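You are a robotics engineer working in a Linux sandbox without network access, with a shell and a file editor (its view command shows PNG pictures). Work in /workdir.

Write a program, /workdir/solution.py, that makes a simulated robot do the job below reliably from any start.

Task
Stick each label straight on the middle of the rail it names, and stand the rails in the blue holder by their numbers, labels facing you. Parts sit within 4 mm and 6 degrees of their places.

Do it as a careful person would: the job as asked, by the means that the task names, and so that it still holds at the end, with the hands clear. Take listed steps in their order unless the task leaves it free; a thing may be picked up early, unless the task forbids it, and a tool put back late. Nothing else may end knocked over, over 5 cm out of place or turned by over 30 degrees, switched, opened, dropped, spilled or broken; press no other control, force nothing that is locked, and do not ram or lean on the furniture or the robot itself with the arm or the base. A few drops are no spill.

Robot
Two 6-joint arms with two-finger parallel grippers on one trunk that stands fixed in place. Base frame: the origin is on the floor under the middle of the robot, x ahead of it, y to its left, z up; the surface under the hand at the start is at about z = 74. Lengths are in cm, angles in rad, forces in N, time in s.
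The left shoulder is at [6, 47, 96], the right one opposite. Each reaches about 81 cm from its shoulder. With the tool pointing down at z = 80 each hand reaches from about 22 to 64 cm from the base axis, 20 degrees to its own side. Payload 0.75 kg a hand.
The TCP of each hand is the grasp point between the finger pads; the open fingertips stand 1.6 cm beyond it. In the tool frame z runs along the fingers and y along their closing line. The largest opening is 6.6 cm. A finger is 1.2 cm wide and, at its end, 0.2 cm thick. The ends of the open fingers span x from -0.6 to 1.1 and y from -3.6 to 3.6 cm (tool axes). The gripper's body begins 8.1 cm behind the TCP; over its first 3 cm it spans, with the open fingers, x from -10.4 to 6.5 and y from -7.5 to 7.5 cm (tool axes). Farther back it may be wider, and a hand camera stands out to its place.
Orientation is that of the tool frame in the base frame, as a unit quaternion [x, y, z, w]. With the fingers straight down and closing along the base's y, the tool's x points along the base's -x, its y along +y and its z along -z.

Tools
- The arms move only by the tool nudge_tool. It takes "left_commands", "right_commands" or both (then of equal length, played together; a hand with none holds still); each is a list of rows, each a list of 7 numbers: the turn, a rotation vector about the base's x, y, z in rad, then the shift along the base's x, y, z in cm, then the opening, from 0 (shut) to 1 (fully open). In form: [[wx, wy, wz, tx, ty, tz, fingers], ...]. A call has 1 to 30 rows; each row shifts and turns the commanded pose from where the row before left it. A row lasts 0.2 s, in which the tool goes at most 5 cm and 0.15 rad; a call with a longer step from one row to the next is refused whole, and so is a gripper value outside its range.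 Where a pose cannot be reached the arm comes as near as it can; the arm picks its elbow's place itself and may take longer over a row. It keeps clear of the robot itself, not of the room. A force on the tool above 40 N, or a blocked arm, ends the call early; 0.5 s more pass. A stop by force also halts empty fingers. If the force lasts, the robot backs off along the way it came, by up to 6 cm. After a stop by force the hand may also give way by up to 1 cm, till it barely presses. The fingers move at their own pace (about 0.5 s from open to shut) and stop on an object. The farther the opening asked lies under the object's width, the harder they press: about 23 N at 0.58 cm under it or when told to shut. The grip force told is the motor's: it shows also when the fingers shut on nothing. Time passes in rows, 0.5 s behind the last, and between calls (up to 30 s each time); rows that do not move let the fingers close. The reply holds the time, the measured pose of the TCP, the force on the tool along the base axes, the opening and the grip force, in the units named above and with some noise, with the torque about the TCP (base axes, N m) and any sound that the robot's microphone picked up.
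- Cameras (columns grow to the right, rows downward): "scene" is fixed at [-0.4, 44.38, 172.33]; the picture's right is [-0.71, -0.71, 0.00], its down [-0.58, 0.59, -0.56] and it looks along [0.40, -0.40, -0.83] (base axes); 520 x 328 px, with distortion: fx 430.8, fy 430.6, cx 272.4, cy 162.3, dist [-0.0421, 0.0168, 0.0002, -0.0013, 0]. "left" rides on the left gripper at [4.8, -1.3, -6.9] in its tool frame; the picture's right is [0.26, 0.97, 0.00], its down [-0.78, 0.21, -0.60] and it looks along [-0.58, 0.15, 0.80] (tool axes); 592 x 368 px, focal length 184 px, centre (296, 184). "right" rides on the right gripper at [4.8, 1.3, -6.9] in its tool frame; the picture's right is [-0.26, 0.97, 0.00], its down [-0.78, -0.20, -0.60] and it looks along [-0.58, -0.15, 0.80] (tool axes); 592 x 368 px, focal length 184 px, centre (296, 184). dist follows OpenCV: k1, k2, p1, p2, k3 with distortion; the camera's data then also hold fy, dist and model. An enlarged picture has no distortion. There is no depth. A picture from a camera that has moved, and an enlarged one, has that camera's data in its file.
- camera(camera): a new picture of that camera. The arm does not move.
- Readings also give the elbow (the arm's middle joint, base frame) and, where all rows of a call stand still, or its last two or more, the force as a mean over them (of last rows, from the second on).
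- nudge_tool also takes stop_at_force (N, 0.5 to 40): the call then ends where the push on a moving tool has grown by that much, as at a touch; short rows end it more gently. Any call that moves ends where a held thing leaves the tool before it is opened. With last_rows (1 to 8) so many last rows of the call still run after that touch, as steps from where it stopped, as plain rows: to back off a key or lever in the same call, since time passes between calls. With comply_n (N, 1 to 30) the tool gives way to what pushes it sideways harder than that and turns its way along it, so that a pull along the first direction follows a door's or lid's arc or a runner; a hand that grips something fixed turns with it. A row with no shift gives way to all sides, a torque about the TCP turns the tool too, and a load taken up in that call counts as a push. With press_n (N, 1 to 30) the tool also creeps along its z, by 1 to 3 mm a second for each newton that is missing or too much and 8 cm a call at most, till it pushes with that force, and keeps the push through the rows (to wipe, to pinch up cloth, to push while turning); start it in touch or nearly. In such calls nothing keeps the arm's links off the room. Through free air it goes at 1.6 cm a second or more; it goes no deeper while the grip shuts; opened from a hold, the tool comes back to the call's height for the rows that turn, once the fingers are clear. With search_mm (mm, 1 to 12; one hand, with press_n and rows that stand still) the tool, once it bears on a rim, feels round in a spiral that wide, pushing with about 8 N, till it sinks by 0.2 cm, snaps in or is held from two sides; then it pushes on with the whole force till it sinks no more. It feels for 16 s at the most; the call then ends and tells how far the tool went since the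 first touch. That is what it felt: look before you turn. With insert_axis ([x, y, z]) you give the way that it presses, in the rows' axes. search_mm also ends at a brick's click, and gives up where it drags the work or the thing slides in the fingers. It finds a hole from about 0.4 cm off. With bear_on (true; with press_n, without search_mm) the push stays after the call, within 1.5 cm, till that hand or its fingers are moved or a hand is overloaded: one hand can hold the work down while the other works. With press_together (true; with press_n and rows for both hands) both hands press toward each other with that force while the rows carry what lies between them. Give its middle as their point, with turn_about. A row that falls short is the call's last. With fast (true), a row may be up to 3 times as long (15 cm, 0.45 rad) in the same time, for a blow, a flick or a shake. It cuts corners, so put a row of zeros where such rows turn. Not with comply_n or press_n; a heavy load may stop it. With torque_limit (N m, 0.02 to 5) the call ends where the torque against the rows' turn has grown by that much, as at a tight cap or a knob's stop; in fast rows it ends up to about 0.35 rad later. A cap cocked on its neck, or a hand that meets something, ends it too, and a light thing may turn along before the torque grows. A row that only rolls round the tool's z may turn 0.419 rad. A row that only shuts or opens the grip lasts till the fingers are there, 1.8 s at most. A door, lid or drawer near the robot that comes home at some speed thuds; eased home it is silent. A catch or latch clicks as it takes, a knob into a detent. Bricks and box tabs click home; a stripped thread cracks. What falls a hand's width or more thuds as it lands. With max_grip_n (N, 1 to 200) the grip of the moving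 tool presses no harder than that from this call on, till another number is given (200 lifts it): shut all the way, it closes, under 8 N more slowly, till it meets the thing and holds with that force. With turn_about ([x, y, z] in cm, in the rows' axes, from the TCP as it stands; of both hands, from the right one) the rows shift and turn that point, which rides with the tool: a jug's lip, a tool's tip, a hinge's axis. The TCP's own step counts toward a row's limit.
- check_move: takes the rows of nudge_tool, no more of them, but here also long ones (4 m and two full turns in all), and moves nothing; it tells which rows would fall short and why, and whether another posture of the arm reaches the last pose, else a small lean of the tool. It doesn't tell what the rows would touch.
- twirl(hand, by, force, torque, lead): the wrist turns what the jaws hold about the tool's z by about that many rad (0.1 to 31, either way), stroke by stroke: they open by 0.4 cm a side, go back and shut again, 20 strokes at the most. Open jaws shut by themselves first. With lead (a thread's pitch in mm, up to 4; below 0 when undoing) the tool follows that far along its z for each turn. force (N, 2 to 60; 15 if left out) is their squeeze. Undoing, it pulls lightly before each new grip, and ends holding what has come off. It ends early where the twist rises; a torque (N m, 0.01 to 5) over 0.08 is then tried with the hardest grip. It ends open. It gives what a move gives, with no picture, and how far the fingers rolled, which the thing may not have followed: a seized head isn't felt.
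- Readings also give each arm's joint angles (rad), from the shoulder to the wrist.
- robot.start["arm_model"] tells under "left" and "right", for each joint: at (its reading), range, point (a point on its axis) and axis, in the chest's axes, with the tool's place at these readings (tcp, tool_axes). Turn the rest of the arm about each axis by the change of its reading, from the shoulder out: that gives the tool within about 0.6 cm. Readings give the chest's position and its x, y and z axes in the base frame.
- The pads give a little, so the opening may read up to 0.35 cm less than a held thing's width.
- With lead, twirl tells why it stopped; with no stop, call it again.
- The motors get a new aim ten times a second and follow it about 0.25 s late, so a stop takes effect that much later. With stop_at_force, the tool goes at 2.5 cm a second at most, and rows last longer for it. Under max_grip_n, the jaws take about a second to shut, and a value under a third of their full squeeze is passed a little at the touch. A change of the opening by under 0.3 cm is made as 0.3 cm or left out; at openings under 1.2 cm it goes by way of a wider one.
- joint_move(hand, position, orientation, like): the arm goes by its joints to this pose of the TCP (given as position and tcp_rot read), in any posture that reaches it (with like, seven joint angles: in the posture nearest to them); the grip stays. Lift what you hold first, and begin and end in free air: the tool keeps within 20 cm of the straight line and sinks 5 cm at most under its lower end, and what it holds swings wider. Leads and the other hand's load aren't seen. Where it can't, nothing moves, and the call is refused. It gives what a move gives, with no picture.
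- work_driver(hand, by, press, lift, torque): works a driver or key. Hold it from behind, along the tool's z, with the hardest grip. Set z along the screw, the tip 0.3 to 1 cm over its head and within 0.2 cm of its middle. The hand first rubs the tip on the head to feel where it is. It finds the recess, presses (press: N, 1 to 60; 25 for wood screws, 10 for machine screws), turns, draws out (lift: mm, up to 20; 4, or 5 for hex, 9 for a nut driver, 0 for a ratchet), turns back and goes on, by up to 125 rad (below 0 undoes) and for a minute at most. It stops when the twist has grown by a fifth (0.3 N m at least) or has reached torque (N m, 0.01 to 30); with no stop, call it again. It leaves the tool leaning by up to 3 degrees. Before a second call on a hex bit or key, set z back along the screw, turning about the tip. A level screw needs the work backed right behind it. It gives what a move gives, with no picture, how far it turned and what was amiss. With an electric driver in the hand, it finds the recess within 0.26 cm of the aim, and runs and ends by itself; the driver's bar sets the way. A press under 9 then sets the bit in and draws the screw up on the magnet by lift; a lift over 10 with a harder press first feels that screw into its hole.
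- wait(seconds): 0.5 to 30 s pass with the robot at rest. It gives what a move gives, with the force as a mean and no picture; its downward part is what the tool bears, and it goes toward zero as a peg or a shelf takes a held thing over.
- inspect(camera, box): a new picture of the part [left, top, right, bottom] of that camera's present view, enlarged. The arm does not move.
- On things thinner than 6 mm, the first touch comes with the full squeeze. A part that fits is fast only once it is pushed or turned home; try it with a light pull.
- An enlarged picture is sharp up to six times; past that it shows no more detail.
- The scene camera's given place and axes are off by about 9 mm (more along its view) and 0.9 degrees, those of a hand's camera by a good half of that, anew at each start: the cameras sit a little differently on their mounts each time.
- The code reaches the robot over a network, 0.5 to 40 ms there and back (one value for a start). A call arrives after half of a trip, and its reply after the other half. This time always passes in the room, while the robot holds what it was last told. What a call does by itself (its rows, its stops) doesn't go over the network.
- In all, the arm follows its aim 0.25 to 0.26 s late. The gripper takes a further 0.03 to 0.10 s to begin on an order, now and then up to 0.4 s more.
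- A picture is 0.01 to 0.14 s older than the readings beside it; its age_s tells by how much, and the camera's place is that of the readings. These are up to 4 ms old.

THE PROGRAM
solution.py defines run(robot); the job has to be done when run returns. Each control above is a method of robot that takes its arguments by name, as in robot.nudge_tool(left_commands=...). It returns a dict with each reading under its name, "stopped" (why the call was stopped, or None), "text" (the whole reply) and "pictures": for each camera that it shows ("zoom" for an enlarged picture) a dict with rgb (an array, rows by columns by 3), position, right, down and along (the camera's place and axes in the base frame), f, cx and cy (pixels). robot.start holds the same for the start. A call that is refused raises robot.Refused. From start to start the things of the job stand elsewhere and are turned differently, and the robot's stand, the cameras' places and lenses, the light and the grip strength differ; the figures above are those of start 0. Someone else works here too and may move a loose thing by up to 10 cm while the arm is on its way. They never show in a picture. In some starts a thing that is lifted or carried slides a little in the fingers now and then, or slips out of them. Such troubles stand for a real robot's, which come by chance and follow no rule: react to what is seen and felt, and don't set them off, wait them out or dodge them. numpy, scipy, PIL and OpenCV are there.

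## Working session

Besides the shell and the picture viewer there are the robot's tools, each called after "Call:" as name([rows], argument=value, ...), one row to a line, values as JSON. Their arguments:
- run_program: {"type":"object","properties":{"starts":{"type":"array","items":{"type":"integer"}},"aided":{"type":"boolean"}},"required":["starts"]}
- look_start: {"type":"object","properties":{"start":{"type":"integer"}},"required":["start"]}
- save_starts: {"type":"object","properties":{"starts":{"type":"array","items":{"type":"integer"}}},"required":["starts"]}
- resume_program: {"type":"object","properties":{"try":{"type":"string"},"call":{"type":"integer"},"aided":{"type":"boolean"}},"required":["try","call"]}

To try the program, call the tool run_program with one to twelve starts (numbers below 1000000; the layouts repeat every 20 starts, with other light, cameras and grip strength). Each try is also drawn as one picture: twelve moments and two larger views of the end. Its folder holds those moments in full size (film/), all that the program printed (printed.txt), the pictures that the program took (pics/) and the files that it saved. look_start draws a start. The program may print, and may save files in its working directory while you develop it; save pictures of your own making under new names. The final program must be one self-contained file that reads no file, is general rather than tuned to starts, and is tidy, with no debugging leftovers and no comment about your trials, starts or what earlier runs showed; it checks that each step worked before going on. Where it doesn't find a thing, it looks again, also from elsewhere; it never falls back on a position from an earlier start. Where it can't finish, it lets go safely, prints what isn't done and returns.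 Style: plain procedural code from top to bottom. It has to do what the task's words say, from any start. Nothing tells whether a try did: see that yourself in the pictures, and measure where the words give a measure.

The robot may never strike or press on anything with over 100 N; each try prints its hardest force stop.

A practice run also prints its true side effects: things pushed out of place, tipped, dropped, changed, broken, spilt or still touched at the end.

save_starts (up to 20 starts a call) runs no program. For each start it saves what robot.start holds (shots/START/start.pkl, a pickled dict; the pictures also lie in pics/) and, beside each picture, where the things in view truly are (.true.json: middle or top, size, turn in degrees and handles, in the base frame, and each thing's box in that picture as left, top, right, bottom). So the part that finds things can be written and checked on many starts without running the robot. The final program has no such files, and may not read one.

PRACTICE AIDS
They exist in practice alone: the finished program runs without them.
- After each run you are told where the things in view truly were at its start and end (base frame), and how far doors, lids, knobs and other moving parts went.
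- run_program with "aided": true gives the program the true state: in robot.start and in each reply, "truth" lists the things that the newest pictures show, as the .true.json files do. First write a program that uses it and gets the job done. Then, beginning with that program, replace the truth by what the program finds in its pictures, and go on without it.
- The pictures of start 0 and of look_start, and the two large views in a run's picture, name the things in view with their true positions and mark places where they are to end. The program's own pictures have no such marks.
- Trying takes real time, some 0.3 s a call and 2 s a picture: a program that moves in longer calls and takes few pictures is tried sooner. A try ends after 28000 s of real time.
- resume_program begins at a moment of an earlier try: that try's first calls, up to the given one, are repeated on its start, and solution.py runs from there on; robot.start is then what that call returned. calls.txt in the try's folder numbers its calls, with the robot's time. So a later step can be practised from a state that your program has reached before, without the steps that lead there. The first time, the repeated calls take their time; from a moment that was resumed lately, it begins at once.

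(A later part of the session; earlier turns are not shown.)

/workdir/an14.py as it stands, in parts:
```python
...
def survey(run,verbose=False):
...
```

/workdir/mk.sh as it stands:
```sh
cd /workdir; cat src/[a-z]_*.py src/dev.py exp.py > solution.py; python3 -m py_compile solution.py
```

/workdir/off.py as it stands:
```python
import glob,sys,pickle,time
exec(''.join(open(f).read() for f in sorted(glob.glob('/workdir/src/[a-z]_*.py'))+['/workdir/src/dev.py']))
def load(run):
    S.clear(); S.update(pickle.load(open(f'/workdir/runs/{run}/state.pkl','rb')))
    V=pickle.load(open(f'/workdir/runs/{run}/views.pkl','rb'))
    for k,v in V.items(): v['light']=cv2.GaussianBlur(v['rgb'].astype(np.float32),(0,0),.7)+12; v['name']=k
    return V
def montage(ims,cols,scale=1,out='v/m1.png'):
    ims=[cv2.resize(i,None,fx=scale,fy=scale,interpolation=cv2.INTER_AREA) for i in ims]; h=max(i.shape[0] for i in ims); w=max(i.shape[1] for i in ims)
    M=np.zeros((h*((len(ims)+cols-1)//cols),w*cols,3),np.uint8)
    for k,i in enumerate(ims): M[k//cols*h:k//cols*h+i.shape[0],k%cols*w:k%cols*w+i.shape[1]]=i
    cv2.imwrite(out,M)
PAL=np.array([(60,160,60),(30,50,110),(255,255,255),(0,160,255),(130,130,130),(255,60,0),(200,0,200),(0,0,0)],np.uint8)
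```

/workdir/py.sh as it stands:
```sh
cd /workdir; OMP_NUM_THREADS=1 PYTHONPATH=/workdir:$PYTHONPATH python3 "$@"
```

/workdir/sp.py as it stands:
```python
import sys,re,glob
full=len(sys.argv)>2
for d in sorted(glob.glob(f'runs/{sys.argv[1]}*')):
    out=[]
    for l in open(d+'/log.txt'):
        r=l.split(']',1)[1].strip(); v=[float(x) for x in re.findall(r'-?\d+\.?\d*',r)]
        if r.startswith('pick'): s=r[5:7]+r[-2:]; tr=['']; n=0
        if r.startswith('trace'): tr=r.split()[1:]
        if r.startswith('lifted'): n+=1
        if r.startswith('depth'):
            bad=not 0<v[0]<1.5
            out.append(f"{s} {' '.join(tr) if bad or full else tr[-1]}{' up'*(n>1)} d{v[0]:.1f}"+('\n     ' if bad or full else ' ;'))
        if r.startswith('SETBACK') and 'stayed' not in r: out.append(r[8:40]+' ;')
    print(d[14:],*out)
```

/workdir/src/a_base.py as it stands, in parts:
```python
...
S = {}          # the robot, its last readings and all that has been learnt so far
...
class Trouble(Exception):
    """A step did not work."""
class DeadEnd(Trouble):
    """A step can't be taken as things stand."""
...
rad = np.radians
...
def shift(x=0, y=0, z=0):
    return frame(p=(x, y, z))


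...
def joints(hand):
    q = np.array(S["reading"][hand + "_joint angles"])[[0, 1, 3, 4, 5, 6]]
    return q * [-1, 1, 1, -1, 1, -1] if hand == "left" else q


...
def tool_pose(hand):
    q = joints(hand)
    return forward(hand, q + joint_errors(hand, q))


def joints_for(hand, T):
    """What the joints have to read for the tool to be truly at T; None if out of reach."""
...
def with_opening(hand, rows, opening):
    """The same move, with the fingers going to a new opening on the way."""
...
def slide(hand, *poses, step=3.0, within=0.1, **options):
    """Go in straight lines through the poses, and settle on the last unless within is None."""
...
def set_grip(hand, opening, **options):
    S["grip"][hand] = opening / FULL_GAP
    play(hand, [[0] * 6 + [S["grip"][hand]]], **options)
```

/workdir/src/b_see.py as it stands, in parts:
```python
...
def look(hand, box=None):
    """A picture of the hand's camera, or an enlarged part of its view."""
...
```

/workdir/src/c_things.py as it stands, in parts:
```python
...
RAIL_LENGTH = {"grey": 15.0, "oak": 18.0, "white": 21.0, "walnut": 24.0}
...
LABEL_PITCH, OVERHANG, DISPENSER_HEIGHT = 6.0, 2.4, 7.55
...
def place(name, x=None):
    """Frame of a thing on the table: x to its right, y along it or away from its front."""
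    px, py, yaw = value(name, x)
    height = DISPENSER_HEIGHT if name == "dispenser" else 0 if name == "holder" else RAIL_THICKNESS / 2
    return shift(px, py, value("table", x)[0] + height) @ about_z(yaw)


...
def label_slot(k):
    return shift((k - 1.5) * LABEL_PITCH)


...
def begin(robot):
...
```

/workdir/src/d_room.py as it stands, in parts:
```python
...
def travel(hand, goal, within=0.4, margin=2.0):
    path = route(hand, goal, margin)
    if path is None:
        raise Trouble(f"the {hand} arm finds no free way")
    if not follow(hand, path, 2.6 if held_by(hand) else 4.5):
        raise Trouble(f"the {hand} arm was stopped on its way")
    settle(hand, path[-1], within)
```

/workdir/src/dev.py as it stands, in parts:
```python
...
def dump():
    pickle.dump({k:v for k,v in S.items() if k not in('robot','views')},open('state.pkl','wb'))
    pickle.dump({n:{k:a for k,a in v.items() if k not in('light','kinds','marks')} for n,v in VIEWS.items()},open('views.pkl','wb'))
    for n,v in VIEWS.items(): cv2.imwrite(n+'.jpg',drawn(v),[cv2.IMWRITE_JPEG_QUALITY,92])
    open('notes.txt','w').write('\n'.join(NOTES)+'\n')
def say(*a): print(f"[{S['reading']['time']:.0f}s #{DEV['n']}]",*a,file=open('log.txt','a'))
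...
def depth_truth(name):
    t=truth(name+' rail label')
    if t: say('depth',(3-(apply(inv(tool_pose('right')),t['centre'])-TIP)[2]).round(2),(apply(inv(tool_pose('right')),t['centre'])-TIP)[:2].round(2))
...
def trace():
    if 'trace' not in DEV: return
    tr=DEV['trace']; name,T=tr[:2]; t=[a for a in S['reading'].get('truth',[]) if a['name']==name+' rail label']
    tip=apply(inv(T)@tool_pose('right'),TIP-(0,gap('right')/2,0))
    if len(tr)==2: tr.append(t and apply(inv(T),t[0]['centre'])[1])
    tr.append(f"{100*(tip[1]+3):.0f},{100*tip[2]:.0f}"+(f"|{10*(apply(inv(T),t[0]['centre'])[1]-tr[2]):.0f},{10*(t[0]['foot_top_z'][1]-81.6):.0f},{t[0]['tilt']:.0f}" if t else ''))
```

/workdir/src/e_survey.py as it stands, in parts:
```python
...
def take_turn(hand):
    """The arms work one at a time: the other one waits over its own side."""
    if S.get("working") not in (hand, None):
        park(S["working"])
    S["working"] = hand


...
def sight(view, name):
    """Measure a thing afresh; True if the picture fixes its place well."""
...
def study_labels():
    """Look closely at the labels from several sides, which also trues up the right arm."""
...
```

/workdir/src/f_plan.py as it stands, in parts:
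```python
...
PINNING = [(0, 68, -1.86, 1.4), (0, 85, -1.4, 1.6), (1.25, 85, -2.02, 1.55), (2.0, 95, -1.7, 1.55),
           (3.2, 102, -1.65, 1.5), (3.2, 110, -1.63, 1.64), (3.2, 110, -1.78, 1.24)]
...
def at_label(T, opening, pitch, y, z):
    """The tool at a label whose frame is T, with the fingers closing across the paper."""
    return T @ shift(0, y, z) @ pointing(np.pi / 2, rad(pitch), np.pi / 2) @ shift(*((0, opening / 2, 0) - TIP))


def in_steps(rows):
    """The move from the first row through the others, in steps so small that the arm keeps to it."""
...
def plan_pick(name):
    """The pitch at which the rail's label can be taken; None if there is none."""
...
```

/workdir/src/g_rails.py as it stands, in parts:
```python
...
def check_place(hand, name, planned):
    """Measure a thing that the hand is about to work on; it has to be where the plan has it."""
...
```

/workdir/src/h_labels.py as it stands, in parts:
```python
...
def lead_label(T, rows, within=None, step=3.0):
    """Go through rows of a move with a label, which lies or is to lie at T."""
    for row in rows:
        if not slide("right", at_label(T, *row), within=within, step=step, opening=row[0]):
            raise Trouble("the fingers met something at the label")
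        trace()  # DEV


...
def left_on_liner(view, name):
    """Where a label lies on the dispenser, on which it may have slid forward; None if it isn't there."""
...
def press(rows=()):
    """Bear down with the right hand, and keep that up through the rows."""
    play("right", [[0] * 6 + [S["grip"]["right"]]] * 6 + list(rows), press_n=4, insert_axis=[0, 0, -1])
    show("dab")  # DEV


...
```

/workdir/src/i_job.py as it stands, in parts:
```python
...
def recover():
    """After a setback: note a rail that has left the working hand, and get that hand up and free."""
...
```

```bash
cd /workdir && cat > exp.py <<'E'
def run(robot):
    def go(rows,**k):
        t=S['reading']['time']; S['reading']=r=robot.nudge_tool(right_commands=rows,**k); return f"{r['time']-t:.2f}s {r['right_finger_gap']}"
    S['reading']=robot.start; out=open('log.txt','w')
    for n in (200,20,7,4,2,1):
        o=[n]
        for target in (0,0.2):
            go([[0]*6+[1]],max_grip_n=n)
            o+=['|still',target,go([[0]*6+[target]],max_grip_n=n),go([[0,0,0,0,0,.1,target]])]
            o+=['open',go([[0]*6+[1]])]
            o+=['moving',go([[0,0,0,0,0,.1,target]]),go([[0,0,0,0,0,-.1,target]]),go([[0,0,0,0,0,-.1,target]])]
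        print(*o,file=out)
    out.close()
E
bash mk.sh
```

```text
(no output)
```

Call:
run_program(starts=[120], aided=true)

```text
start 120: the program ran to its end; ended at 137 s after 84 calls; force stops 0; side effects: none; picture: runs/071_start120/film.png
truly, at the start (base frame, cm): walnut rail middle [40.4, 14.3, 74.9], turned -93.0 degrees; walnut rail label middle [30.7, -40.0, 81.6], turned -115.0 degrees; white rail middle [49.1, 38.4, 74.9], turned -83.0 degrees; white rail label middle [35.8, -29.1, 81.6], turned -115.0 degrees; oak rail middle [37.3, 25.0, 74.9], turned -81.0 degrees; oak rail label middle [28.2, -45.4, 81.6], turned -115.0 degrees; grey rail middle [33.8, -11.0, 74.9], turned -5.0 degrees; grey rail label middle [33.3, -34.6, 81.6], turned -115.0 degrees; labelling leaflet middle [67.5, -6.6, 87.3], turned -85.0 degrees; part label dispenser middle [35.8, -39.0, 77.7], turned -115.0 degrees; ribbon box middle [75.0, 34.0, 76.5], turned -100.0 degrees
truly, at the end (base frame, cm): walnut rail middle [40.4, 14.3, 74.9], turned -93.0 degrees; walnut rail label middle [30.7, -40.0, 81.6], turned -115.0 degrees; white rail middle [49.1, 38.4, 74.9], turned -83.0 degrees; white rail label middle [35.8, -29.1, 81.6], turned -115.0 degrees; oak rail middle [37.3, 25.0, 74.9], turned -81.0 degrees; oak rail label middle [28.2, -45.4, 81.6], turned -115.0 degrees; grey rail middle [33.8, -11.0, 74.9], turned -5.0 degrees; grey rail label middle [33.3, -34.6, 81.6], turned -115.0 degrees; labelling leaflet middle [67.5, -6.6, 87.3], turned -85.0 degrees; part label dispenser middle [35.8, -39.0, 77.7], turned -115.0 degrees; ribbon box middle [75.0, 34.0, 76.5], turned -100.0 degrees
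```

```bash
cd /workdir && cat runs/071*/log.txt
```

```text
200 |still 0 0.90s 0.0 0.70s 0.0 open 1.20s 6.59 moving 1.10s 0.0 0.80s 0.0 0.70s 0.0 |still 0.2 1.10s 1.32 0.70s 1.32 open 1.00s 6.57 moving 1.10s 1.32 0.80s 1.32 0.70s 1.32
20 |still 0 2.30s 0.0 0.80s 0.0 open 1.10s 6.59 moving 2.30s 0.0 0.80s 0.0 0.70s 0.0 |still 0.2 2.10s 1.32 0.80s 1.32 open 0.90s 6.57 moving 2.10s 1.3 0.80s 1.3 0.70s 1.3
7 |still 0 4.70s 0.06 0.80s 0.06 open 1.10s 6.57 moving 4.80s 0.0 0.70s 0.0 0.70s 0.0 |still 0.2 3.90s 1.57 0.80s 1.26 open 1.10s 6.59 moving 4.00s 1.53 0.70s 1.24 0.80s 1.24
4 |still 0 4.70s 0.0 0.80s 0.0 open 1.10s 6.55 moving 4.80s 0.0 0.70s 0.0 0.80s 0.0 |still 0.2 4.00s 1.26 0.70s 1.26 open 1.30s 6.59 moving 4.00s 1.53 0.70s 1.24 0.80s 1.24
2 |still 0 4.80s 0.0 0.70s 0.0 open 1.20s 6.59 moving 4.70s 0.0 0.70s 0.0 0.80s 0.0 |still 0.2 4.20s 1.24 0.70s 1.24 open 1.20s 6.59 moving 3.90s 1.43 0.70s 1.43 0.80s 1.43
1 |still 0 4.80s 0.06 0.70s 0.06 open 1.20s 6.59 moving 4.50s 0.0 0.70s 0.0 0.80s 0.0 |still 0.2 4.20s 1.24 0.70s 1.24 open 1.20s 6.59 moving 4.20s 1.24 0.80s 1.24 0.70s 1.24
```

```bash
cd /workdir && cat sm4.py; python3 sm4.py 069 | cut -c1-420
```

```text
import sys,re,glob
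for pat in sys.argv[1:]:
  for d in sorted(glob.glob(f'runs/{pat}*')):
    try: L=open(d+'/log.txt').read().split('\n')
    except: continue
    stage=None; print(d[5:],open(d+'/printed.txt').read().count('Not done'))
    for l in L:
        if not l: continue
        t,r=l.split(']',1); r=r.strip(); k=t.split('#')[1]; v=[float(x) for x in re.findall(r'-?\d+\.?\d*',r)]
        if r.startswith('pick'): seq=[' #'+k,r[5:8]+r[-2:]]; stage='pick'; n=0
        if r.startswith('rise'): seq.append(f'({v[0]:.1f},{v[1]:.1f})'); up=True
        if r.startswith('lifted'): seq.append(f'{v[0]:.0f}/{v[1]:.1f}')
        if r.startswith('depth'): seq.append(f'd{v[0]:.1f}/{v[2]:.1f}')
        if r.startswith('match') and stage=='pick' and up: up=False; seq.append(f't{v[3]:.0f}'+('?' if v[4]<.75 else ''))
        if r.startswith('match'):
            m=v; n+=1
            if stage=='go': seq.append(f'{100*m[1]:.0f}'+('?' if m[4]<.75 else ''))
        if r.startswith('steer'): seq.append('steer')
        if r.startswith('peel'): seq.append('peel'); stage='lay'; n=1
        if r.startswith('aim'): stage='go'; seq.append(f'n{n-1} a{v[1]:.1f} |{100*m[1]:.0f}'); pin=True
        if r.startswith('dab') and stage=='go' and pin: seq.append('F'); pin=False
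        if r.startswith('LABEL'): print(' '.join(seq),'=>',*v); stage=None
        if r.startswith('SETBACK'): print('   #'+k,r)
        if r.startswith('held rail not'): print(f'   #{k} unmeasured')
    if stage: print(' '.join(seq))
069_start120 2
   #22 SETBACK the grey is not where it was
 #27 gre75 (-2.5,0.6) 0/0.6 t0 d0.9/0.1 n9 a0.5 |6 9 5 4 2 2 3 80 peel n7 a0.2 |12 12 5 12 9 10 9 10 F 9 8 9 => 0.09 0.09 -0.01
 #85 oak75 (-2.4,0.7) 0/0.6 t0 d0.8/0.3 n9 a0.4 |8 1 -3 -3 -8 -7 -6 -7 F -6 -9 -11 => -0.04 -0.11 0.0
 #123 whi55 (-2.5,0.6) 11/0.6 t9 (-1.8,2.0) 25/0.5 d0.4/0.2 t0? n9 a0.1 |18 14 11 12 11 13 14 11 F 14 11 9 => 0.07 0.09 -0.01
   #147 SETBACK the white rail is not in the fingers
   #166 SETBACK the walnut is not where it was
   #170 unmeasured
   #170 SETBACK the left arm was stopped on its way
   #180 SETBACK the walnut label stayed on the dispenser
   #180 SETBACK can't get at the walnut label
   #180 SETBACK can't get at the walnut label
   #180 SETBACK can't get at the walnut label
 #176 wal75 (-2.4,0.7) 1/-0.7 t1 d-6.4/0.0
069_start121 5
 #26 gre75 (-2.2,0.9) 0/0.5 t0 d0.5/-0.0 n10 a0.2 |7 3 0 -0 -2 -2 -2 -3 F -0 -2 -2 => 0.1 -0.02 0.02
   #66 SETBACK the right arm is held back
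   #67 SETBACK the right arm is held back
   #68 SETBACK the right arm is held back
 #78 whi75 (-2.5,0.7) 0/0.6 t0 d0.8/-0.1 n9 a0.3 |-11 -14 -12 -17 -18 -16 -17 -18 F -13 -15 -16 => -0.23 -0.16 0.02
   #100 SETBACK no way to handle the white rail where it lies
   #100 SETBACK no way to handle the walnut rail where it lies
   #101 SETBACK the right arm is held back
   #102 SETBACK the right arm is held back
   #103 SETBACK the right arm is held back
   #103 SETBACK no way to handle the white rail where it lies
   #103 SETBACK no way to handle the walnut rail where it lies
   #104 SETBACK the right arm is held back
 #104 oak80
069_start124 1
   #30 SETBACK the grey label stayed on the dispenser
 #30 gre70 (-2.5,0.7) 16/0.7 t0 d0.3/0.6 n8 a0.2 |-1 -11 -11 -13 -17 -16 -16 -16 F -9 -15 -16 => 0.05 -0.16 -0.01
 #67 oak70 (-2.5,0.7) 0/0.4 t0 d0.3/0.6 n8 a0.3 |-1 -3 -17 -15 -18 -19 -18 -19 F -14 -17 -18 => -0.02 -0.18 -0.01
 #103 whi70 (-2.3,0.8) 0/0.6 t0 d0.3/0.5 n8 a0.1 |4 -1 -5 -5 -8 -9 -1 -1 F -6 -9 -12 => -0.02 -0.12 -0.01
 #142 wal75 (-2.5,0.7) 0/0.5 t0 d0.6/0.7 peel n6 a0.3 |1 5 -19 -21 -20 -20 F 70 61 => -0.07 0.61 -0.01
069_start126 3
 #26 gre70 (-2.3,0.8) 0/0.7 t0 d0.6/-0.2 n10 a0.1 |11 7 6 1 2 1 1 -1 F 4 1 2 => -0.01 0.02 0.0
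 #64 oak65 (-2.5,0.7) 16/0.9 t14 (-1.9,2.1) 31/0.9 d0.9/-0.3 t0? n10 a0.3 |0 -4 -7 -8 -9 -8 -9 -10 F -5 -10 -9 => -0.11 -0.09 -0.01
   #89 SETBACK the oak rail is not in the fingers
   #95 SETBACK no way to handle the oak rail where it lies
   #95 SETBACK no way to handle the white rail where it lies
   #98 unmeasured
   #98 SETBACK the right arm was stopped on its way
 #104 wal70 (-2.3,0.7) 20/1.0 t0 d0.9/-0.3 peel n5 a0.2 |-9 -6 -16 -20 -32 136 steer 8 -13 -28 steer -32 F -31 -39 -54 => 0.06 -0.54 -0.01
   #141 unmeasured
   #141 SETBACK can't see how the walnut rail lies in the hand
   #157 unmeasured
   #157 SETBACK can't see how the walnut rail lies in the hand
   #158 unmeasured
   #159 SETBACK the walnut is not where it was
   #159 SETBACK no way to handle the oak rail where it lies
   #167 SETBACK the right arm was stopped on its way
   #168 unmeasured
   #170 SETBACK the white is not where it was
 #178 whi70 (-2.3,1.1) 21/0.8 t0 d0.6/-0.2 n13 a-0.2 |-0 -11 -21 -17 -18 -23 1 15 F -1 -1 -12 => -0.11 -0.12 0.0
   #204 SETBACK no way to handle the white rail where it lies
069_start127 1
   #22 SETBACK the grey is not where it was
 #27 gre65 (-2.0,0.7) 12/0.6 t7 (-1.9,1.9) 25/0.6 d0.6/0.4 t0? n7 a0.1 |-7 -14 -13 -11 -11 -13 -14 -16 F -10 -14 -12 => -0.01 -0.12 -0.02
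 #112 whi70 (-2.3,0.6) 13/0.7 t0 d0.7/0.3 n8 a0.2 |-12 -15 -14 -15 -16 -16 -18 -18 F -15 -15 -15 => -0.02 -0.15 0.01
 #149 wal65 (-2.2,0.7) 0/0.5 t0 d0.8/0.4 n9 a0.1 |18 13 9 7 2 5 8 2 F 10 10 7 => 0.02 0.07 0.01
069_start128 0
 #21 gre75 (-2.2,0.9) 24/1.0 t0 d0.6/0.6 n8 a0.3 |-6 -7 -10 -11 -15 -16 -15 -15 F -11 -15 -14 => -0.05 -0.14 -0.02
 #57 oak65 (-2.3,0.7) 0/0.5 t0 d0.3/0.7 n9 a0.1 |-10 -12 -12 -11 -6 -6 -7 1 F -3 -5 -6 => -0.13 -0.06 -0.0
 #95 whi75 (-2.2,0.7) 0/0.8 t1 d0.6/0.6 n9 a0.3 |-20 -13 -15 -17 -17 -17 -12 -9 F -17 -17 -21 => 0.02 -0.21 -0.01
 #135 wal70 (-2.2,0.7) 0/0.7 t0 d0.5/0.6 peel n5 a0.3 |-4 -7 -11 -16 -20 -11 -11 -9 F -8 -9 -18 => -0.2 -0.18 -0.02
069_start129 1
 #26 gre75 (-2.2,0.8) 0/0.7 t0 d0.7/0.0 n8 a0.3 |-1 -6 -11 -16 -11 -13 -12 -12 F -10 -10 -11 => -0.18 -0.11 0.01
   #49 SETBACK the grey rail is not in the fingers
 #65 oak65 (-2.4,0.8) 0/0.4 t0 d0.6/-0.2 n15 a0.2 |2 -11 -14 -10 -17 0 1 -0 F -18 -2 -1 => -0.09 -0.01 -0.0
   #101 unmeasured
   #101 SETBACK can't see how the oak rail lies in the hand
   #101 SETBACK the oak rail is not in the fingers
 #131 whi65 (-2.3,0.8) 0/0.5 t0 d0.5/0.0 n9 a-0.0 |-6 -11 -14 -15 -17 -19 -10 -5 F -23? -2 -7 => 0.05 -0.07 -0.0
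   #160 SETBACK the white rail is not in the fingers
   #172 SETBACK no way to handle the white rail where it lies
 #177 wal70 (-2.3,0.7) 0/0.7 t0 d0.7/-0.0 peel n8 a0.2 |-1 5 2 2 -2 1 3 7 F -4 0 -6 => -0.15 -0.06 0.01
   #228 SETBACK no way to handle the white rail where it lies
   #228 SETBACK no way to handle the white rail where it lies
   #228 SETBACK no way to handle the white rail where it lies
069_start131 2
   #23 SETBACK the grey is not where it was
 #28 gre65 (-2.5,0.7) 0/0.5 t0 d0.7/0.1 n8 a0.2 |-14 -14 -16 -18 -18 -20 -19 -20 F -16 -18 -18 => 0.08 -0.18 0.01
   #56 SETBACK the grey rail is not in the fingers
 #77 oak65 (-2.5,0.5) 0/0.5 t0 d0.5/0.0 n9 a0.2 |2 -8 -11 -11 -14 -11 -11 -11 F -13 -13 -12 => 0.21 -0.12 0.01
   #114 SETBACK no way to handle the white rail where it lies
 #119 wal65 (-2.5,0.6) 0/0.5 t0 d0.4/-0.0 n7 a0.2 |-17 -19 -22 -24 -27 -24 F -22 -28 => -0.06 -0.28 0.01
   #167 SETBACK the white label stayed on the dispenser
   #171 SETBACK the white label stayed on the dispenser
   #171 SETBACK can't get at the white label
   #171 SETBACK can't get at the white label
   #171 SETBACK can't get at the white label
 #167 whi75 (-2.2,0.9) 0/-0.8 t0 d-6.4/-1.3
```

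```bash
cd /workdir && cat > exp_pick.py <<'E'
def dispose(T,pitch):
    lead_label(T,[(0,pitch,0,7),(0,pitch,-0.5,4.5),(0,pitch,-1.9,2.5),(0,max(pitch,70),-2,1.3),PINNING[1]]); set_grip('right',1.25); lead_label(T,PINNING[-2:])
    S['label in hand']=None
    press(with_opening("right", [[0, 0, 0, *(tool_pose("right")[:3, 1] * -1.6), 0]], 6.4))
    slide("right", shift(z=5) @ tool_pose("right"), within=None)
def picking(pitch, bolder=0):
    c, s = np.cos(rad(pitch)), np.sin(rad(pitch))
    wide = 3.6 if pitch>70 else 3.2 if pitch>60 else 2.4
    deep = min(0.56 / (c / s + 0.2), wide * c - 0.1)
    y = deep * c / s - 3.2 + bolder
    way_in = [(-3.5, 4.5), (-3.45, 0.15-deep), (y, -deep), (bolder - 2.68, 0.3)]
    return ([(wide, pitch, *point) for point in way_in] + [(1.2, pitch, -1.7, 1.3)],
            [(0, pitch, *point) for point in ((-0.85, 2.6), (-0.5, 3.5), (0.3, 5), (0, 9))])
def pick_label(name,variant):
    take_turn("right")
    planned, slot = place("dispenser"), S["on liner"][name]
    for _ in range(2):
        pitch = plan_pick(name)
        if pitch is None or slot[1, 3] > OVERHANG - 0.6:
            raise DeadEnd(f"can't get at the {name} label")
        way_in, peeling = picking(pitch, 0.1 * min(S["missed"].get(name, 0), 3))
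        set_grip("right", way_in[0][0])
        travel("right", at_label(planned @ slot, *way_in[0]))
    say("pick", 'AB'[variant]+name, pitch)
    check_place("right", "dispenser", planned)
    lead_label(place("dispenser") @ slot, way_in[1:2], 0.12)
    check_place("right", "dispenser", place("dispenser"))
    T = place("dispenser") @ slot; w=way_in[0][0]
    lead_label(T, in_steps(way_in[1:3]))
    DEV["trace"] = [name, T]; trace()
    lead_label(T, way_in[3:4], step=0.4)
    if variant:
        lead_label(T,[(w,pitch,-2.25,0.85),(w,pitch,-1.7,1.3)],step=0.3)
        lead_label(T,in_steps([(w,pitch,-1.7,1.3),way_in[-1]]))
    set_grip("right", 0); trace()
    say("trace", *DEV.pop("trace")[3:])
    slide("right", *[at_label(T, *row) for row in peeling], within=None)
    view = look("right")
    depth_truth(name)
    sight(view, "dispenser")
    left = left_on_liner(view, name)
    if left is not None:
        untouched = left[1, 3] - slot[1, 3] < 0.25
        S["on liner"][name], S["missed"][name] = left, untouched * (S["missed"].get(name, 0) + 1)
        raise Trouble(f"the {name} label stayed on the dispenser")
    del S["on liner"][name]
    S["label in hand"] = name
    return place('dispenser')@shift(slot[0,3],4.5),pitch
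def test(robot):
    begin(robot); survey(); study_labels(); par=int(abs(joints('right')[3])*1000)
    for k,name in enumerate(RAIL_LENGTH):
        for rep in range(3):
            try: T=pick_label(name,(k+par)%2)
            except Trouble as e: say('SETBACK',e); recover(); continue
            if k<3:
                try: dispose(*T)
                except Trouble as e: say('SETBACK dispose',e); return
            break
def run(robot):
    try: test(robot)
    finally: dump()
E
cp exp_pick.py exp.py; bash mk.sh
```

```text
(no output)
```

Call:
run_program(starts=[120,126,127,140,145,131,124,128], aided=true)

```text
start 120: the program ran to its end; ended at 116 s after 76 calls; force stops 0; side effects: lb label grey is still touched; picture: runs/072_start120/film.png
truly, at the start (base frame, cm): walnut rail middle [40.4, 14.3, 74.9], turned -93.0 degrees; walnut rail label middle [30.7, -40.0, 81.6], turned -115.0 degrees; white rail middle [49.1, 38.4, 74.9], turned -83.0 degrees; white rail label middle [35.8, -29.1, 81.6], turned -115.0 degrees; oak rail middle [37.3, 25.0, 74.9], turned -81.0 degrees; oak rail label middle [28.2, -45.4, 81.6], turned -115.0 degrees; grey rail middle [33.8, -11.0, 74.9], turned -5.0 degrees; grey rail label middle [33.3, -34.6, 81.6], turned -115.0 degrees; labelling leaflet middle [67.5, -6.6, 87.3], turned -85.0 degrees; part label dispenser middle [35.8, -39.0, 77.7], turned -115.0 degrees; ribbon box middle [75.0, 34.0, 76.5], turned -100.0 degrees
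truly, at the end (base frame, cm): walnut rail middle [40.4, 14.3, 74.9], turned -93.0 degrees; walnut rail label middle [30.8, -40.0, 81.5], turned -115.0 degrees; white rail middle [49.1, 38.4, 74.9], turned -83.0 degrees; white rail label middle [35.8, -29.1, 81.5], turned -115.0 degrees; oak rail middle [37.3, 25.0, 74.9], turned -81.0 degrees; oak rail label middle [28.2, -45.4, 81.5], turned -115.0 degrees; grey rail middle [33.8, -11.0, 74.9], turned -5.0 degrees; grey rail label middle [37.6, -36.5, 83.1], turned -115.0 degrees; part label dispenser middle [35.8, -39.0, 77.7], turned -115.0 degrees; labelling leaflet middle [67.5, -6.6, 87.3], turned -85.0 degrees; label roll box middle [73.0, -54.0, 77.5], turned -85.0 degrees

start 126: the program ran to its end; ended at 212 s after 173 calls; force stops 0; side effects: lb label walnut is still touched; picture: runs/072_start126/film.png
truly, at the start (base frame, cm): walnut rail middle [36.2, 4.8, 74.9], turned -90.0 degrees; walnut rail label middle [29.6, -52.8, 81.6], turned -85.0 degrees; white rail middle [36.4, 28.5, 74.9], turned -61.0 degrees; white rail label middle [28.5, -40.8, 81.6], turned -85.0 degrees; oak rail middle [37.9, 14.4, 74.9], turned -82.0 degrees; oak rail label middle [30.2, -58.8, 81.6], turned -85.0 degrees; grey rail middle [29.2, -8.7, 74.9], turned -91.0 degrees; grey rail label middle [29.1, -46.8, 81.6], turned -85.0 degrees; labelling leaflet middle [64.7, -21.1, 87.3], turned -89.0 degrees; ribbon box middle [75.0, 24.0, 76.5], turned -100.0 degrees
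truly, at the end (base frame, cm): walnut rail middle [36.2, 4.8, 74.9], turned -90.0 degrees; walnut rail label middle [30.3, -52.7, 88.6], turned -85.0 degrees; white rail middle [36.4, 28.5, 74.9], turned -61.0 degrees; oak rail middle [37.9, 14.4, 74.9], turned -82.0 degrees; oak rail label middle [35.7, -58.1, 81.5], turned -84.0 degrees; grey rail middle [29.2, -8.7, 74.9], turned -91.0 degrees; grey rail label middle [32.9, -46.5, 81.5], turned -85.0 degrees; part label dispenser middle [33.5, -49.5, 77.7], turned -85.0 degrees

start 127: the program ran to its end; ended at 230 s after 201 calls; force stops 2, the hardest at 44 N; side effects: lb label walnut is still touched; picture: runs/072_start127/film.png
truly, at the start (base frame, cm): walnut rail middle [42.7, -1.4, 74.9], turned -82.0 degrees; walnut rail label middle [47.3, -62.8, 81.6], turned -87.0 degrees; white rail middle [39.6, 23.9, 74.9], turned 5.0 degrees; white rail label middle [46.7, -50.8, 81.6], turned -87.0 degrees; oak rail middle [43.0, 7.5, 74.9], turned -90.0 degrees; oak rail label middle [47.6, -68.8, 81.6], turned -87.0 degrees; grey rail middle [32.5, -22.0, 74.9], turned 27.0 degrees; grey rail label middle [47.0, -56.8, 81.6], turned -87.0 degrees; labelling leaflet middle [76.0, -23.7, 87.3], turned -75.0 degrees
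truly, at the end (base frame, cm): walnut rail middle [42.7, -1.4, 74.9], turned -82.0 degrees; walnut rail label middle [47.6, -62.9, 88.6], turned -87.0 degrees; white rail middle [39.6, 23.9, 74.9], turned 5.0 degrees; white rail label middle [52.3, -50.9, 81.5], turned -87.0 degrees; oak rail middle [43.0, 7.5, 74.9], turned -90.0 degrees; oak rail label middle [51.1, -68.3, 81.5], turned -86.0 degrees; grey rail middle [32.5, -22.0, 74.9], turned 27.0 degrees; grey rail label middle [51.9, -56.7, 81.5], turned -86.0 degrees; part label dispenser middle [51.1, -59.6, 77.7], turned -87.0 degrees; label roll box middle [83.0, -69.0, 77.5], turned -85.0 degrees

start 140: the program ran to its end; ended at 116 s after 77 calls; force stops 0; side effects: lb label grey is still touched; picture: runs/072_start140/film.png
truly, at the start (base frame, cm): walnut rail middle [40.4, 14.3, 74.9], turned -93.0 degrees; walnut rail label middle [30.7, -40.0, 81.6], turned -115.0 degrees; white rail middle [49.1, 38.4, 74.9], turned -83.0 degrees; white rail label middle [35.8, -29.1, 81.6], turned -115.0 degrees; oak rail middle [37.3, 25.0, 74.9], turned -81.0 degrees; oak rail label middle [28.2, -45.4, 81.6], turned -115.0 degrees; grey rail middle [33.8, -11.0, 74.9], turned -5.0 degrees; grey rail label middle [33.3, -34.6, 81.6], turned -115.0 degrees; part label dispenser middle [35.8, -39.0, 77.7], turned -115.0 degrees; labelling leaflet middle [67.5, -6.6, 87.3], turned -85.0 degrees
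truly, at the end (base frame, cm): walnut rail middle [40.4, 14.3, 74.9], turned -93.0 degrees; walnut rail label middle [30.7, -40.0, 81.5], turned -115.0 degrees; white rail middle [49.1, 38.4, 74.9], turned -83.0 degrees; white rail label middle [35.8, -29.1, 81.5], turned -115.0 degrees; oak rail middle [37.3, 25.0, 74.9], turned -81.0 degrees; oak rail label middle [28.2, -45.4, 81.5], turned -115.0 degrees; grey rail middle [33.8, -11.0, 74.9], turned -5.0 degrees; grey rail label middle [37.7, -36.3, 83.2], turned -115.0 degrees; part label dispenser middle [35.8, -39.0, 77.7], turned -115.0 degrees; labelling leaflet middle [67.5, -6.6, 87.3], turned -85.0 degrees; label roll box middle [73.0, -54.0, 77.5], turned -85.0 degrees

start 145: the program ran to its end; ended at 214 s after 175 calls; force stops 0; side effects: lb label walnut is still touched; picture: runs/072_start145/film.png
truly, at the start (base frame, cm): walnut rail middle [29.4, 9.4, 74.9], turned -88.0 degrees; walnut rail label middle [29.9, -47.3, 81.6], turned -83.0 degrees; white rail middle [42.6, 31.5, 74.9], turned -116.0 degrees; white rail label middle [28.5, -35.3, 81.6], turned -83.0 degrees; oak rail middle [23.7, 17.0, 74.9], turned -91.0 degrees; oak rail label middle [30.6, -53.2, 81.6], turned -83.0 degrees; grey rail middle [26.9, -15.7, 74.9], turned -60.0 degrees; grey rail label middle [29.2, -41.3, 81.6], turned -83.0 degrees; labelling leaflet middle [65.6, -10.5, 87.3], turned -80.0 degrees; part label dispenser middle [33.6, -43.8, 77.7], turned -83.0 degrees
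truly, at the end (base frame, cm): walnut rail middle [29.4, 9.4, 74.9], turned -88.0 degrees; walnut rail label middle [30.7, -47.2, 88.2], turned -84.0 degrees; white rail middle [42.6, 31.5, 74.9], turned -116.0 degrees; white rail label middle [33.6, -34.7, 81.5], turned -83.0 degrees; oak rail middle [23.7, 17.0, 74.9], turned -91.0 degrees; oak rail label middle [35.6, -52.6, 81.5], turned -84.0 degrees; grey rail middle [26.9, -15.7, 74.9], turned -60.0 degrees; grey rail label middle [33.5, -40.9, 81.5], turned -84.0 degrees; part label dispenser middle [33.7, -43.8, 77.7], turned -83.0 degrees

start 131: the program ran to its end; ended at 210 s after 175 calls; force stops 0; side effects: lb label walnut is still touched; picture: runs/072_start131/film.png
truly, at the start (base frame, cm): walnut rail middle [32.2, -9.0, 74.9], turned -81.0 degrees; walnut rail label middle [31.0, -59.3, 81.6], turned -56.0 degrees; white rail middle [43.7, 18.5, 74.9], turned -44.0 degrees; white rail label middle [24.3, -49.3, 81.6], turned -56.0 degrees; oak rail middle [34.2, 1.4, 74.9], turned -100.0 degrees; oak rail label middle [34.3, -64.3, 81.6], turned -56.0 degrees; grey rail middle [27.2, -31.7, 74.9], turned -27.0 degrees; grey rail label middle [27.7, -54.3, 81.6], turned -56.0 degrees; labelling leaflet middle [69.2, -27.3, 87.3], turned -87.0 degrees; part label dispenser middle [32.8, -54.5, 77.7], turned -56.0 degrees
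truly, at the end (base frame, cm): walnut rail middle [32.2, -9.0, 74.9], turned -81.0 degrees; walnut rail label middle [31.9, -58.7, 88.2], turned -56.0 degrees; white rail middle [43.7, 18.5, 74.9], turned -44.0 degrees; white rail label middle [28.7, -46.4, 81.5], turned -56.0 degrees; oak rail middle [34.2, 1.4, 74.9], turned -100.0 degrees; oak rail label middle [38.8, -61.5, 81.5], turned -57.0 degrees; grey rail middle [27.2, -31.7, 74.9], turned -27.0 degrees; grey rail label middle [31.7, -51.6, 81.5], turned -57.0 degrees; part label dispenser middle [32.8, -54.5, 77.7], turned -56.0 degrees

start 124: the program ran to its end; ended at 210 s after 173 calls; force stops 0; side effects: lb label walnut is still touched; picture: runs/072_start124/film.png
truly, at the start (base frame, cm): walnut rail middle [30.3, 8.8, 74.9], turned -97.0 degrees; walnut rail label middle [30.9, -50.4, 81.6], turned -96.0 degrees; white rail middle [34.3, 30.3, 74.9], turned -111.0 degrees; white rail label middle [32.2, -38.5, 81.6], turned -96.0 degrees; oak rail middle [31.5, 18.7, 74.9], turned -83.0 degrees; oak rail label middle [30.2, -56.4, 81.6], turned -96.0 degrees; grey rail middle [25.9, -14.2, 74.9], turned -102.0 degrees; grey rail label middle [31.5, -44.4, 81.6], turned -96.0 degrees
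truly, at the end (base frame, cm): walnut rail middle [30.3, 8.8, 74.9], turned -97.0 degrees; walnut rail label middle [31.5, -50.7, 88.4], turned -97.0 degrees; white rail middle [34.3, 30.3, 74.9], turned -111.0 degrees; white rail label middle [37.8, -39.1, 81.5], turned -96.0 degrees; oak rail middle [31.5, 18.7, 74.9], turned -83.0 degrees; oak rail label middle [35.7, -56.9, 81.5], turned -94.0 degrees; grey rail middle [25.9, -14.2, 74.9], turned -102.0 degrees; grey rail label middle [36.8, -45.1, 81.5], turned -97.0 degrees; part label dispenser middle [35.4, -47.9, 77.7], turned -97.0 degrees

start 128: the program ran to its end; ended at 213 s after 173 calls; force stops 0; side effects: lb label walnut is still touched; picture: runs/072_start128/film.png
truly, at the start (base frame, cm): walnut rail middle [42.6, 8.3, 74.9], turned -90.0 degrees; walnut rail label middle [37.1, -51.6, 81.6], turned -83.0 degrees; white rail middle [45.6, 32.9, 74.9], turned 18.0 degrees; white rail label middle [35.7, -39.7, 81.6], turned -83.0 degrees; oak rail middle [39.8, 15.8, 74.9], turned -88.0 degrees; oak rail label middle [37.8, -57.6, 81.6], turned -83.0 degrees; grey rail middle [29.9, -17.4, 74.9], turned 168.0 degrees; grey rail label middle [36.4, -45.7, 81.6], turned -83.0 degrees; labelling leaflet middle [73.3, -12.9, 87.3], turned -92.0 degrees
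truly, at the end (base frame, cm): walnut rail middle [42.6, 8.3, 74.9], turned -90.0 degrees; walnut rail label middle [38.8, -51.1, 88.5], turned -81.0 degrees; white rail middle [45.6, 32.9, 74.9], turned 18.0 degrees; white rail label middle [40.9, -39.0, 81.5], turned -83.0 degrees; oak rail middle [39.8, 15.8, 74.9], turned -88.0 degrees; oak rail label middle [43.1, -56.7, 81.5], turned -81.0 degrees; grey rail middle [29.9, -17.4, 74.9], turned 168.0 degrees; grey rail label middle [40.7, -45.1, 81.5], turned -85.0 degrees; part label dispenser middle [40.9, -48.2, 77.7], turned -83.0 degrees; label roll box middle [78.0, -59.0, 77.5], turned -85.0 degrees
```

```bash
cd /workdir; python3 sp.py 072 full
```

```text
120 Ag50 11,-62|0,0,0 35,25|0,5,0 137,111|6,16,2 d0.3
      dispose the right arm can't reac ;
124 Ag75 -1,-101|0,0,0 29,29|1,8,0 192,70|9,19,1 d0.9
      Bo70 23,-100|0,0,0 39,27|1,9,0 72,78|3,14,0 113,116|5,17,0 130,133|6,18,0 136,137|6,18,0 135,131|6,18,0 132,134|6,18,0 130,132|6,18,0 174,145|10,19,2 d0.0
      Aw70 8,-110|0,0,0 41,43|1,10,0 196,110|9,21,7 d0.5
      Bw75 -6,-101|0,0,0 29,27|1,9,0 74,87|3,15,0 127,124|6,18,0 142,135|6,19,0 131,138|6,18,0 121,126|5,18,0 133,136|6,18,0 120,126|5,18,0 130,127|6,18,0 181,142|8,22,8 d0.3
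     
126 Bg70 1,-112|0,0,0 25,26|0,7,0 66,80|2,13,0 125,119|5,18,0 144,134|6,18,0 145,136|6,19,0 132,131|5,18,0 129,129|6,18,0 130,128|6,18,0 165,141|8,19,1 d0.5
      Ao65 24,-87|0,0,0 49,36|0,11,11 194,105|6,26,23 d1.7
      Bw70 13,-94|0,0,0 30,50|1,10,0 78,89|3,15,0 133,127|6,18,0 166,167|8,20,0 119,133|5,18,0 100,116|5,17,0 137,160|7,19,0 131,126|6,18,0 164,132|9,19,2 d0.5
      Aw65 17,-98|0,0,0 37,16|1,7,0 181,92|8,20,5 d0.9
     
127 Ag65 25,-88|0,0,0 23,7|0,0,0 178,95|6,19,2 d1.4
      Bo65 23,-98|0,0,0 29,-4|0,2,0 97,60|2,13,0 152,152|6,19,0 172,159|8,19,0 146,155|6,18,0 132,140|5,17,0 141,145|5,18,0 144,142|5,18,0 180,159|9,18,0 d0.8
      the fingers met something at the ; Aw70 -13,-64|0,0,0 -27,-50|0,0,0 216,101|10,18,0 d1.4
      Bw65 6,-93|0,0,0 26,10|0,1,0 72,89|2,12,0 136,133|6,17,0 155,142|5,24,29 121,121|3,20,24 137,127|4,21,26 128,118|3,20,24 139,127|4,21,26 192,154|6,26,23 d1.6
     
128 Ag75 -1,-94|0,0,0 24,17|1,6,0 184,63|7,19,0 d1.0
      Bo65 22,-86|0,0,0 26,19|0,6,0 70,85|2,13,0 130,123|5,17,0 151,135|6,19,0 138,133|6,18,0 129,126|5,18,0 130,136|5,18,0 126,128|5,17,0 163,143|8,19,2 d-0.1
      Aw75 -10,-98|0,0,0 24,19|1,7,0 200,72|9,20,2 d1.0
      Bw50 37,-50|0,0,0 38,44|1,7,0 80,107|3,13,0 134,129|5,18,0 127,131|5,18,0 148,148|6,19,0 133,133|5,18,0 180,172|12,20,11 d-0.3
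     
131 Ag65 23,-87|0,0,0 37,19|1,7,0 171,86|6,19,1 d0.8
      Bo65 29,-99|0,0,0 32,-0|1,5,0 79,99|4,14,0 133,141|6,18,0 153,160|7,19,0 142,138|6,18,0 132,136|6,18,0 122,133|6,17,0 124,122|5,17,0 147,138|7,19,1 d0.3
      Aw80 -19,-58|0,0,0 29,28|1,9,0 207,62|9,24,13 d1.7
      Bw65 17,-85|0,0,0 31,32|1,7,0 69,108|3,14,0 130,154|6,18,0 140,144|6,18,0 126,141|5,18,0 136,134|5,18,0 115,138|5,17,0 125,131|5,17,0 162,153|9,19,4 d0.1
     
140 Ag50 15,-53|0,0,0 31,29|0,6,0 122,102|4,16,2 d0.6
      dispose the right arm can't reac ;
145 Ag75 11,-83|0,0,0 61,23|1,11,0 238,79|12,21,4 d1.1
      Bo65 27,-71|0,0,0 55,60|1,11,0 104,105|3,16,0 155,146|6,19,0 181,162|8,20,0 130,136|5,17,0 131,131|5,18,0 146,141|6,18,0 129,126|5,18,0 175,143|9,19,2 d0.2
      Aw70 3,-110|0,0,0 42,42|1,9,0 188,96|8,19,3 d0.8
      Bw75 1,-90|0,0,0 53,33|2,10,0 88,86|4,15,0 140,137|6,18,0 153,150|7,19,0 130,138|6,18,0 129,118|5,17,0 132,134|6,18,0 122,133|5,17,0 117,125|5,17,0 166,136|8,20,0 d0.3
     
```

```bash
cd /workdir && grep -n -A8 "pick Awhite" runs/072_start127/log.txt | cut -c1-200 | head -30; grep -n -i "stop\|short" runs/072_start127/calls.txt | cut -c1-260 | head; sed -n 120,124p runs/072_start127/calls.txt | cut -c1-200
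```

```text
26:[168s #27] pick Awhite 70
27-[168s #28] check dispenser [-0.04 -0.05  0.  ] True
28-[174s #29] check dispenser [-0.02  0.05 -0.01] True
29-[175s #29] SETBACK the fingers met something at the label
30-[177s #29] short {70: 0}
31-[179s #29] short {70: 0}
32:[181s #29] pick Awhite 70
33-[181s #30] check dispenser [ 0.04 -0.04 -0.  ] True
34-[188s #31] check dispenser [-0.01  0.05  0.  ] True
35-[191s #31] trace -13,-64|0,0,0 -27,-50|0,0,0 216,101|10,18,0
36-[193s #32] depth 1.35 [-0.07  0.29]
37-[193s #32] match white [ 0.05 -1.7 ] [-2.4  0. ] 0.13
38-[193s #32] match white [1.47 1.07] [7.3 0. ] 0.12
39-[193s #32] match white [1.36 0.34] [-10.9   0. ] 0.17
40-[205s #32] dab [ 50.45 -51.06  83.96] [11.8, -0.8, 5.3] gap 6.43 0.7  
120 158.6 s nudge_tool
121 158.6 s check_move
122 159.5 s nudge_tool
123 164.8 s nudge_tool
124 165.5 s nudge_tool
```

```bash
cd /workdir && cat > an34.py <<'E'
from off import *
V=load('072_start127')
for k in ('022','023','025','026','028','029','030','031','032','033','034'):
    if k in V: print(k,V[k]['q'],V[k]['gap'])
T=place('dispenser')@label_slot(0)
for p in (65,70,75,80):
  for r in ((3.2,p,-3.5,4.5),(3.2,p,-3.45,-.85),(3.2,p,-2.8,-1),(3.2,p,-2.68,.3),(1.2,p,-1.7,1.3),(0,p,0,9)): print(r,joints_for('right',at_label(T,*r)))
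E
bash py.sh an34.py
```

```text
022 [-0.368  0.096  2.183  0.414  0.469  0.85 ] 3.2
023 [-0.372  0.225  2.232  0.574  0.309  0.677] 3.2
025 [-0.674  0.262  1.936  0.527  0.635  0.51 ] 3.23
026 [-0.667  0.372  1.974  0.625  0.508  0.396] 3.23
028 [-0.175  0.075  2.189  0.187  0.531  1.25 ] 3.26
029 [-0.175  0.204  2.236  0.26   0.349  1.161] 3.06
030 [-0.171  0.082  2.182  0.18   0.532  1.255] 3.16
031 [-0.171  0.209  2.231  0.243  0.34   1.189] 3.26
032 [-0.157  0.08   2.08   0.14   0.674  1.311] 0.0
033 [-0.532  0.161  2.079  0.494  0.543  0.654] 3.2
034 [-0.536  0.29   2.128  0.637  0.401  0.471] 3.2
(3.2, 65, -3.5, 4.5) [-0.186  0.035  2.261  0.27   0.41   1.154]
(3.2, 65, -3.45, -0.85) [-0.186  0.185  2.309  0.443  0.223  0.973]
(3.2, 65, -2.8, -1) [-0.181  0.204  2.286  0.429  0.226  0.99 ]
(3.2, 65, -2.68, 0.3) [-0.181  0.169  2.273  0.367  0.271  1.055]
(1.2, 65, -1.7, 1.3) [-0.18   0.154  2.265  0.345  0.291  1.079]
(0, 65, 0, 9) [-0.173  0.009  2.132  0.205  0.558  1.237]
(3.2, 70, -3.5, 4.5) [-0.174  0.07   2.189  0.183  0.527  1.245]
(3.2, 70, -3.45, -0.85) [-0.174  0.208  2.239  0.247  0.343  1.175]
(3.2, 70, -2.8, -1) [-0.17   0.227  2.215  0.241  0.347  1.185]
(3.2, 70, -2.68, 0.3) [-0.169  0.195  2.201  0.22   0.392  1.208]
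(1.2, 70, -1.7, 1.3) [-0.169  0.179  2.194  0.211  0.415  1.218]
(0, 70, 0, 9) [-0.162  0.046  2.057  0.151  0.679  1.294]
(3.2, 75, -3.5, 4.5) [-0.163  0.11   2.115  0.13   0.643  1.302]
(3.2, 75, -3.45, -0.85) [-0.163  0.239  2.166  0.156  0.466  1.272]
(3.2, 75, -2.8, -1) [-0.159  0.258  2.142  0.153  0.471  1.278]
(3.2, 75, -2.68, 0.3) [-0.158  0.228  2.128  0.145  0.514  1.288]
(1.2, 75, -1.7, 1.3) [-0.158  0.21   2.121  0.141  0.538  1.293]
(0, 75, 0, 9) [-0.152  0.088  1.981  0.113  0.798  1.332]
(3.2, 80, -3.5, 4.5) [-0.153  0.155  2.041  0.094  0.757  1.34 ]
(3.2, 80, -3.45, -0.85) [-0.153  0.276  2.092  0.104  0.587  1.327]
(3.2, 80, -2.8, -1) [-0.149  0.295  2.067  0.103  0.593  1.332]
(3.2, 80, -2.68, 0.3) [-0.149  0.267  2.052  0.1    0.635  1.336]
(1.2, 80, -1.7, 1.3) [-0.149  0.248  2.045  0.098  0.66   1.338]
(0, 80, 0, 9) [-0.144  0.135  1.902  0.086  0.914  1.36 ]
```

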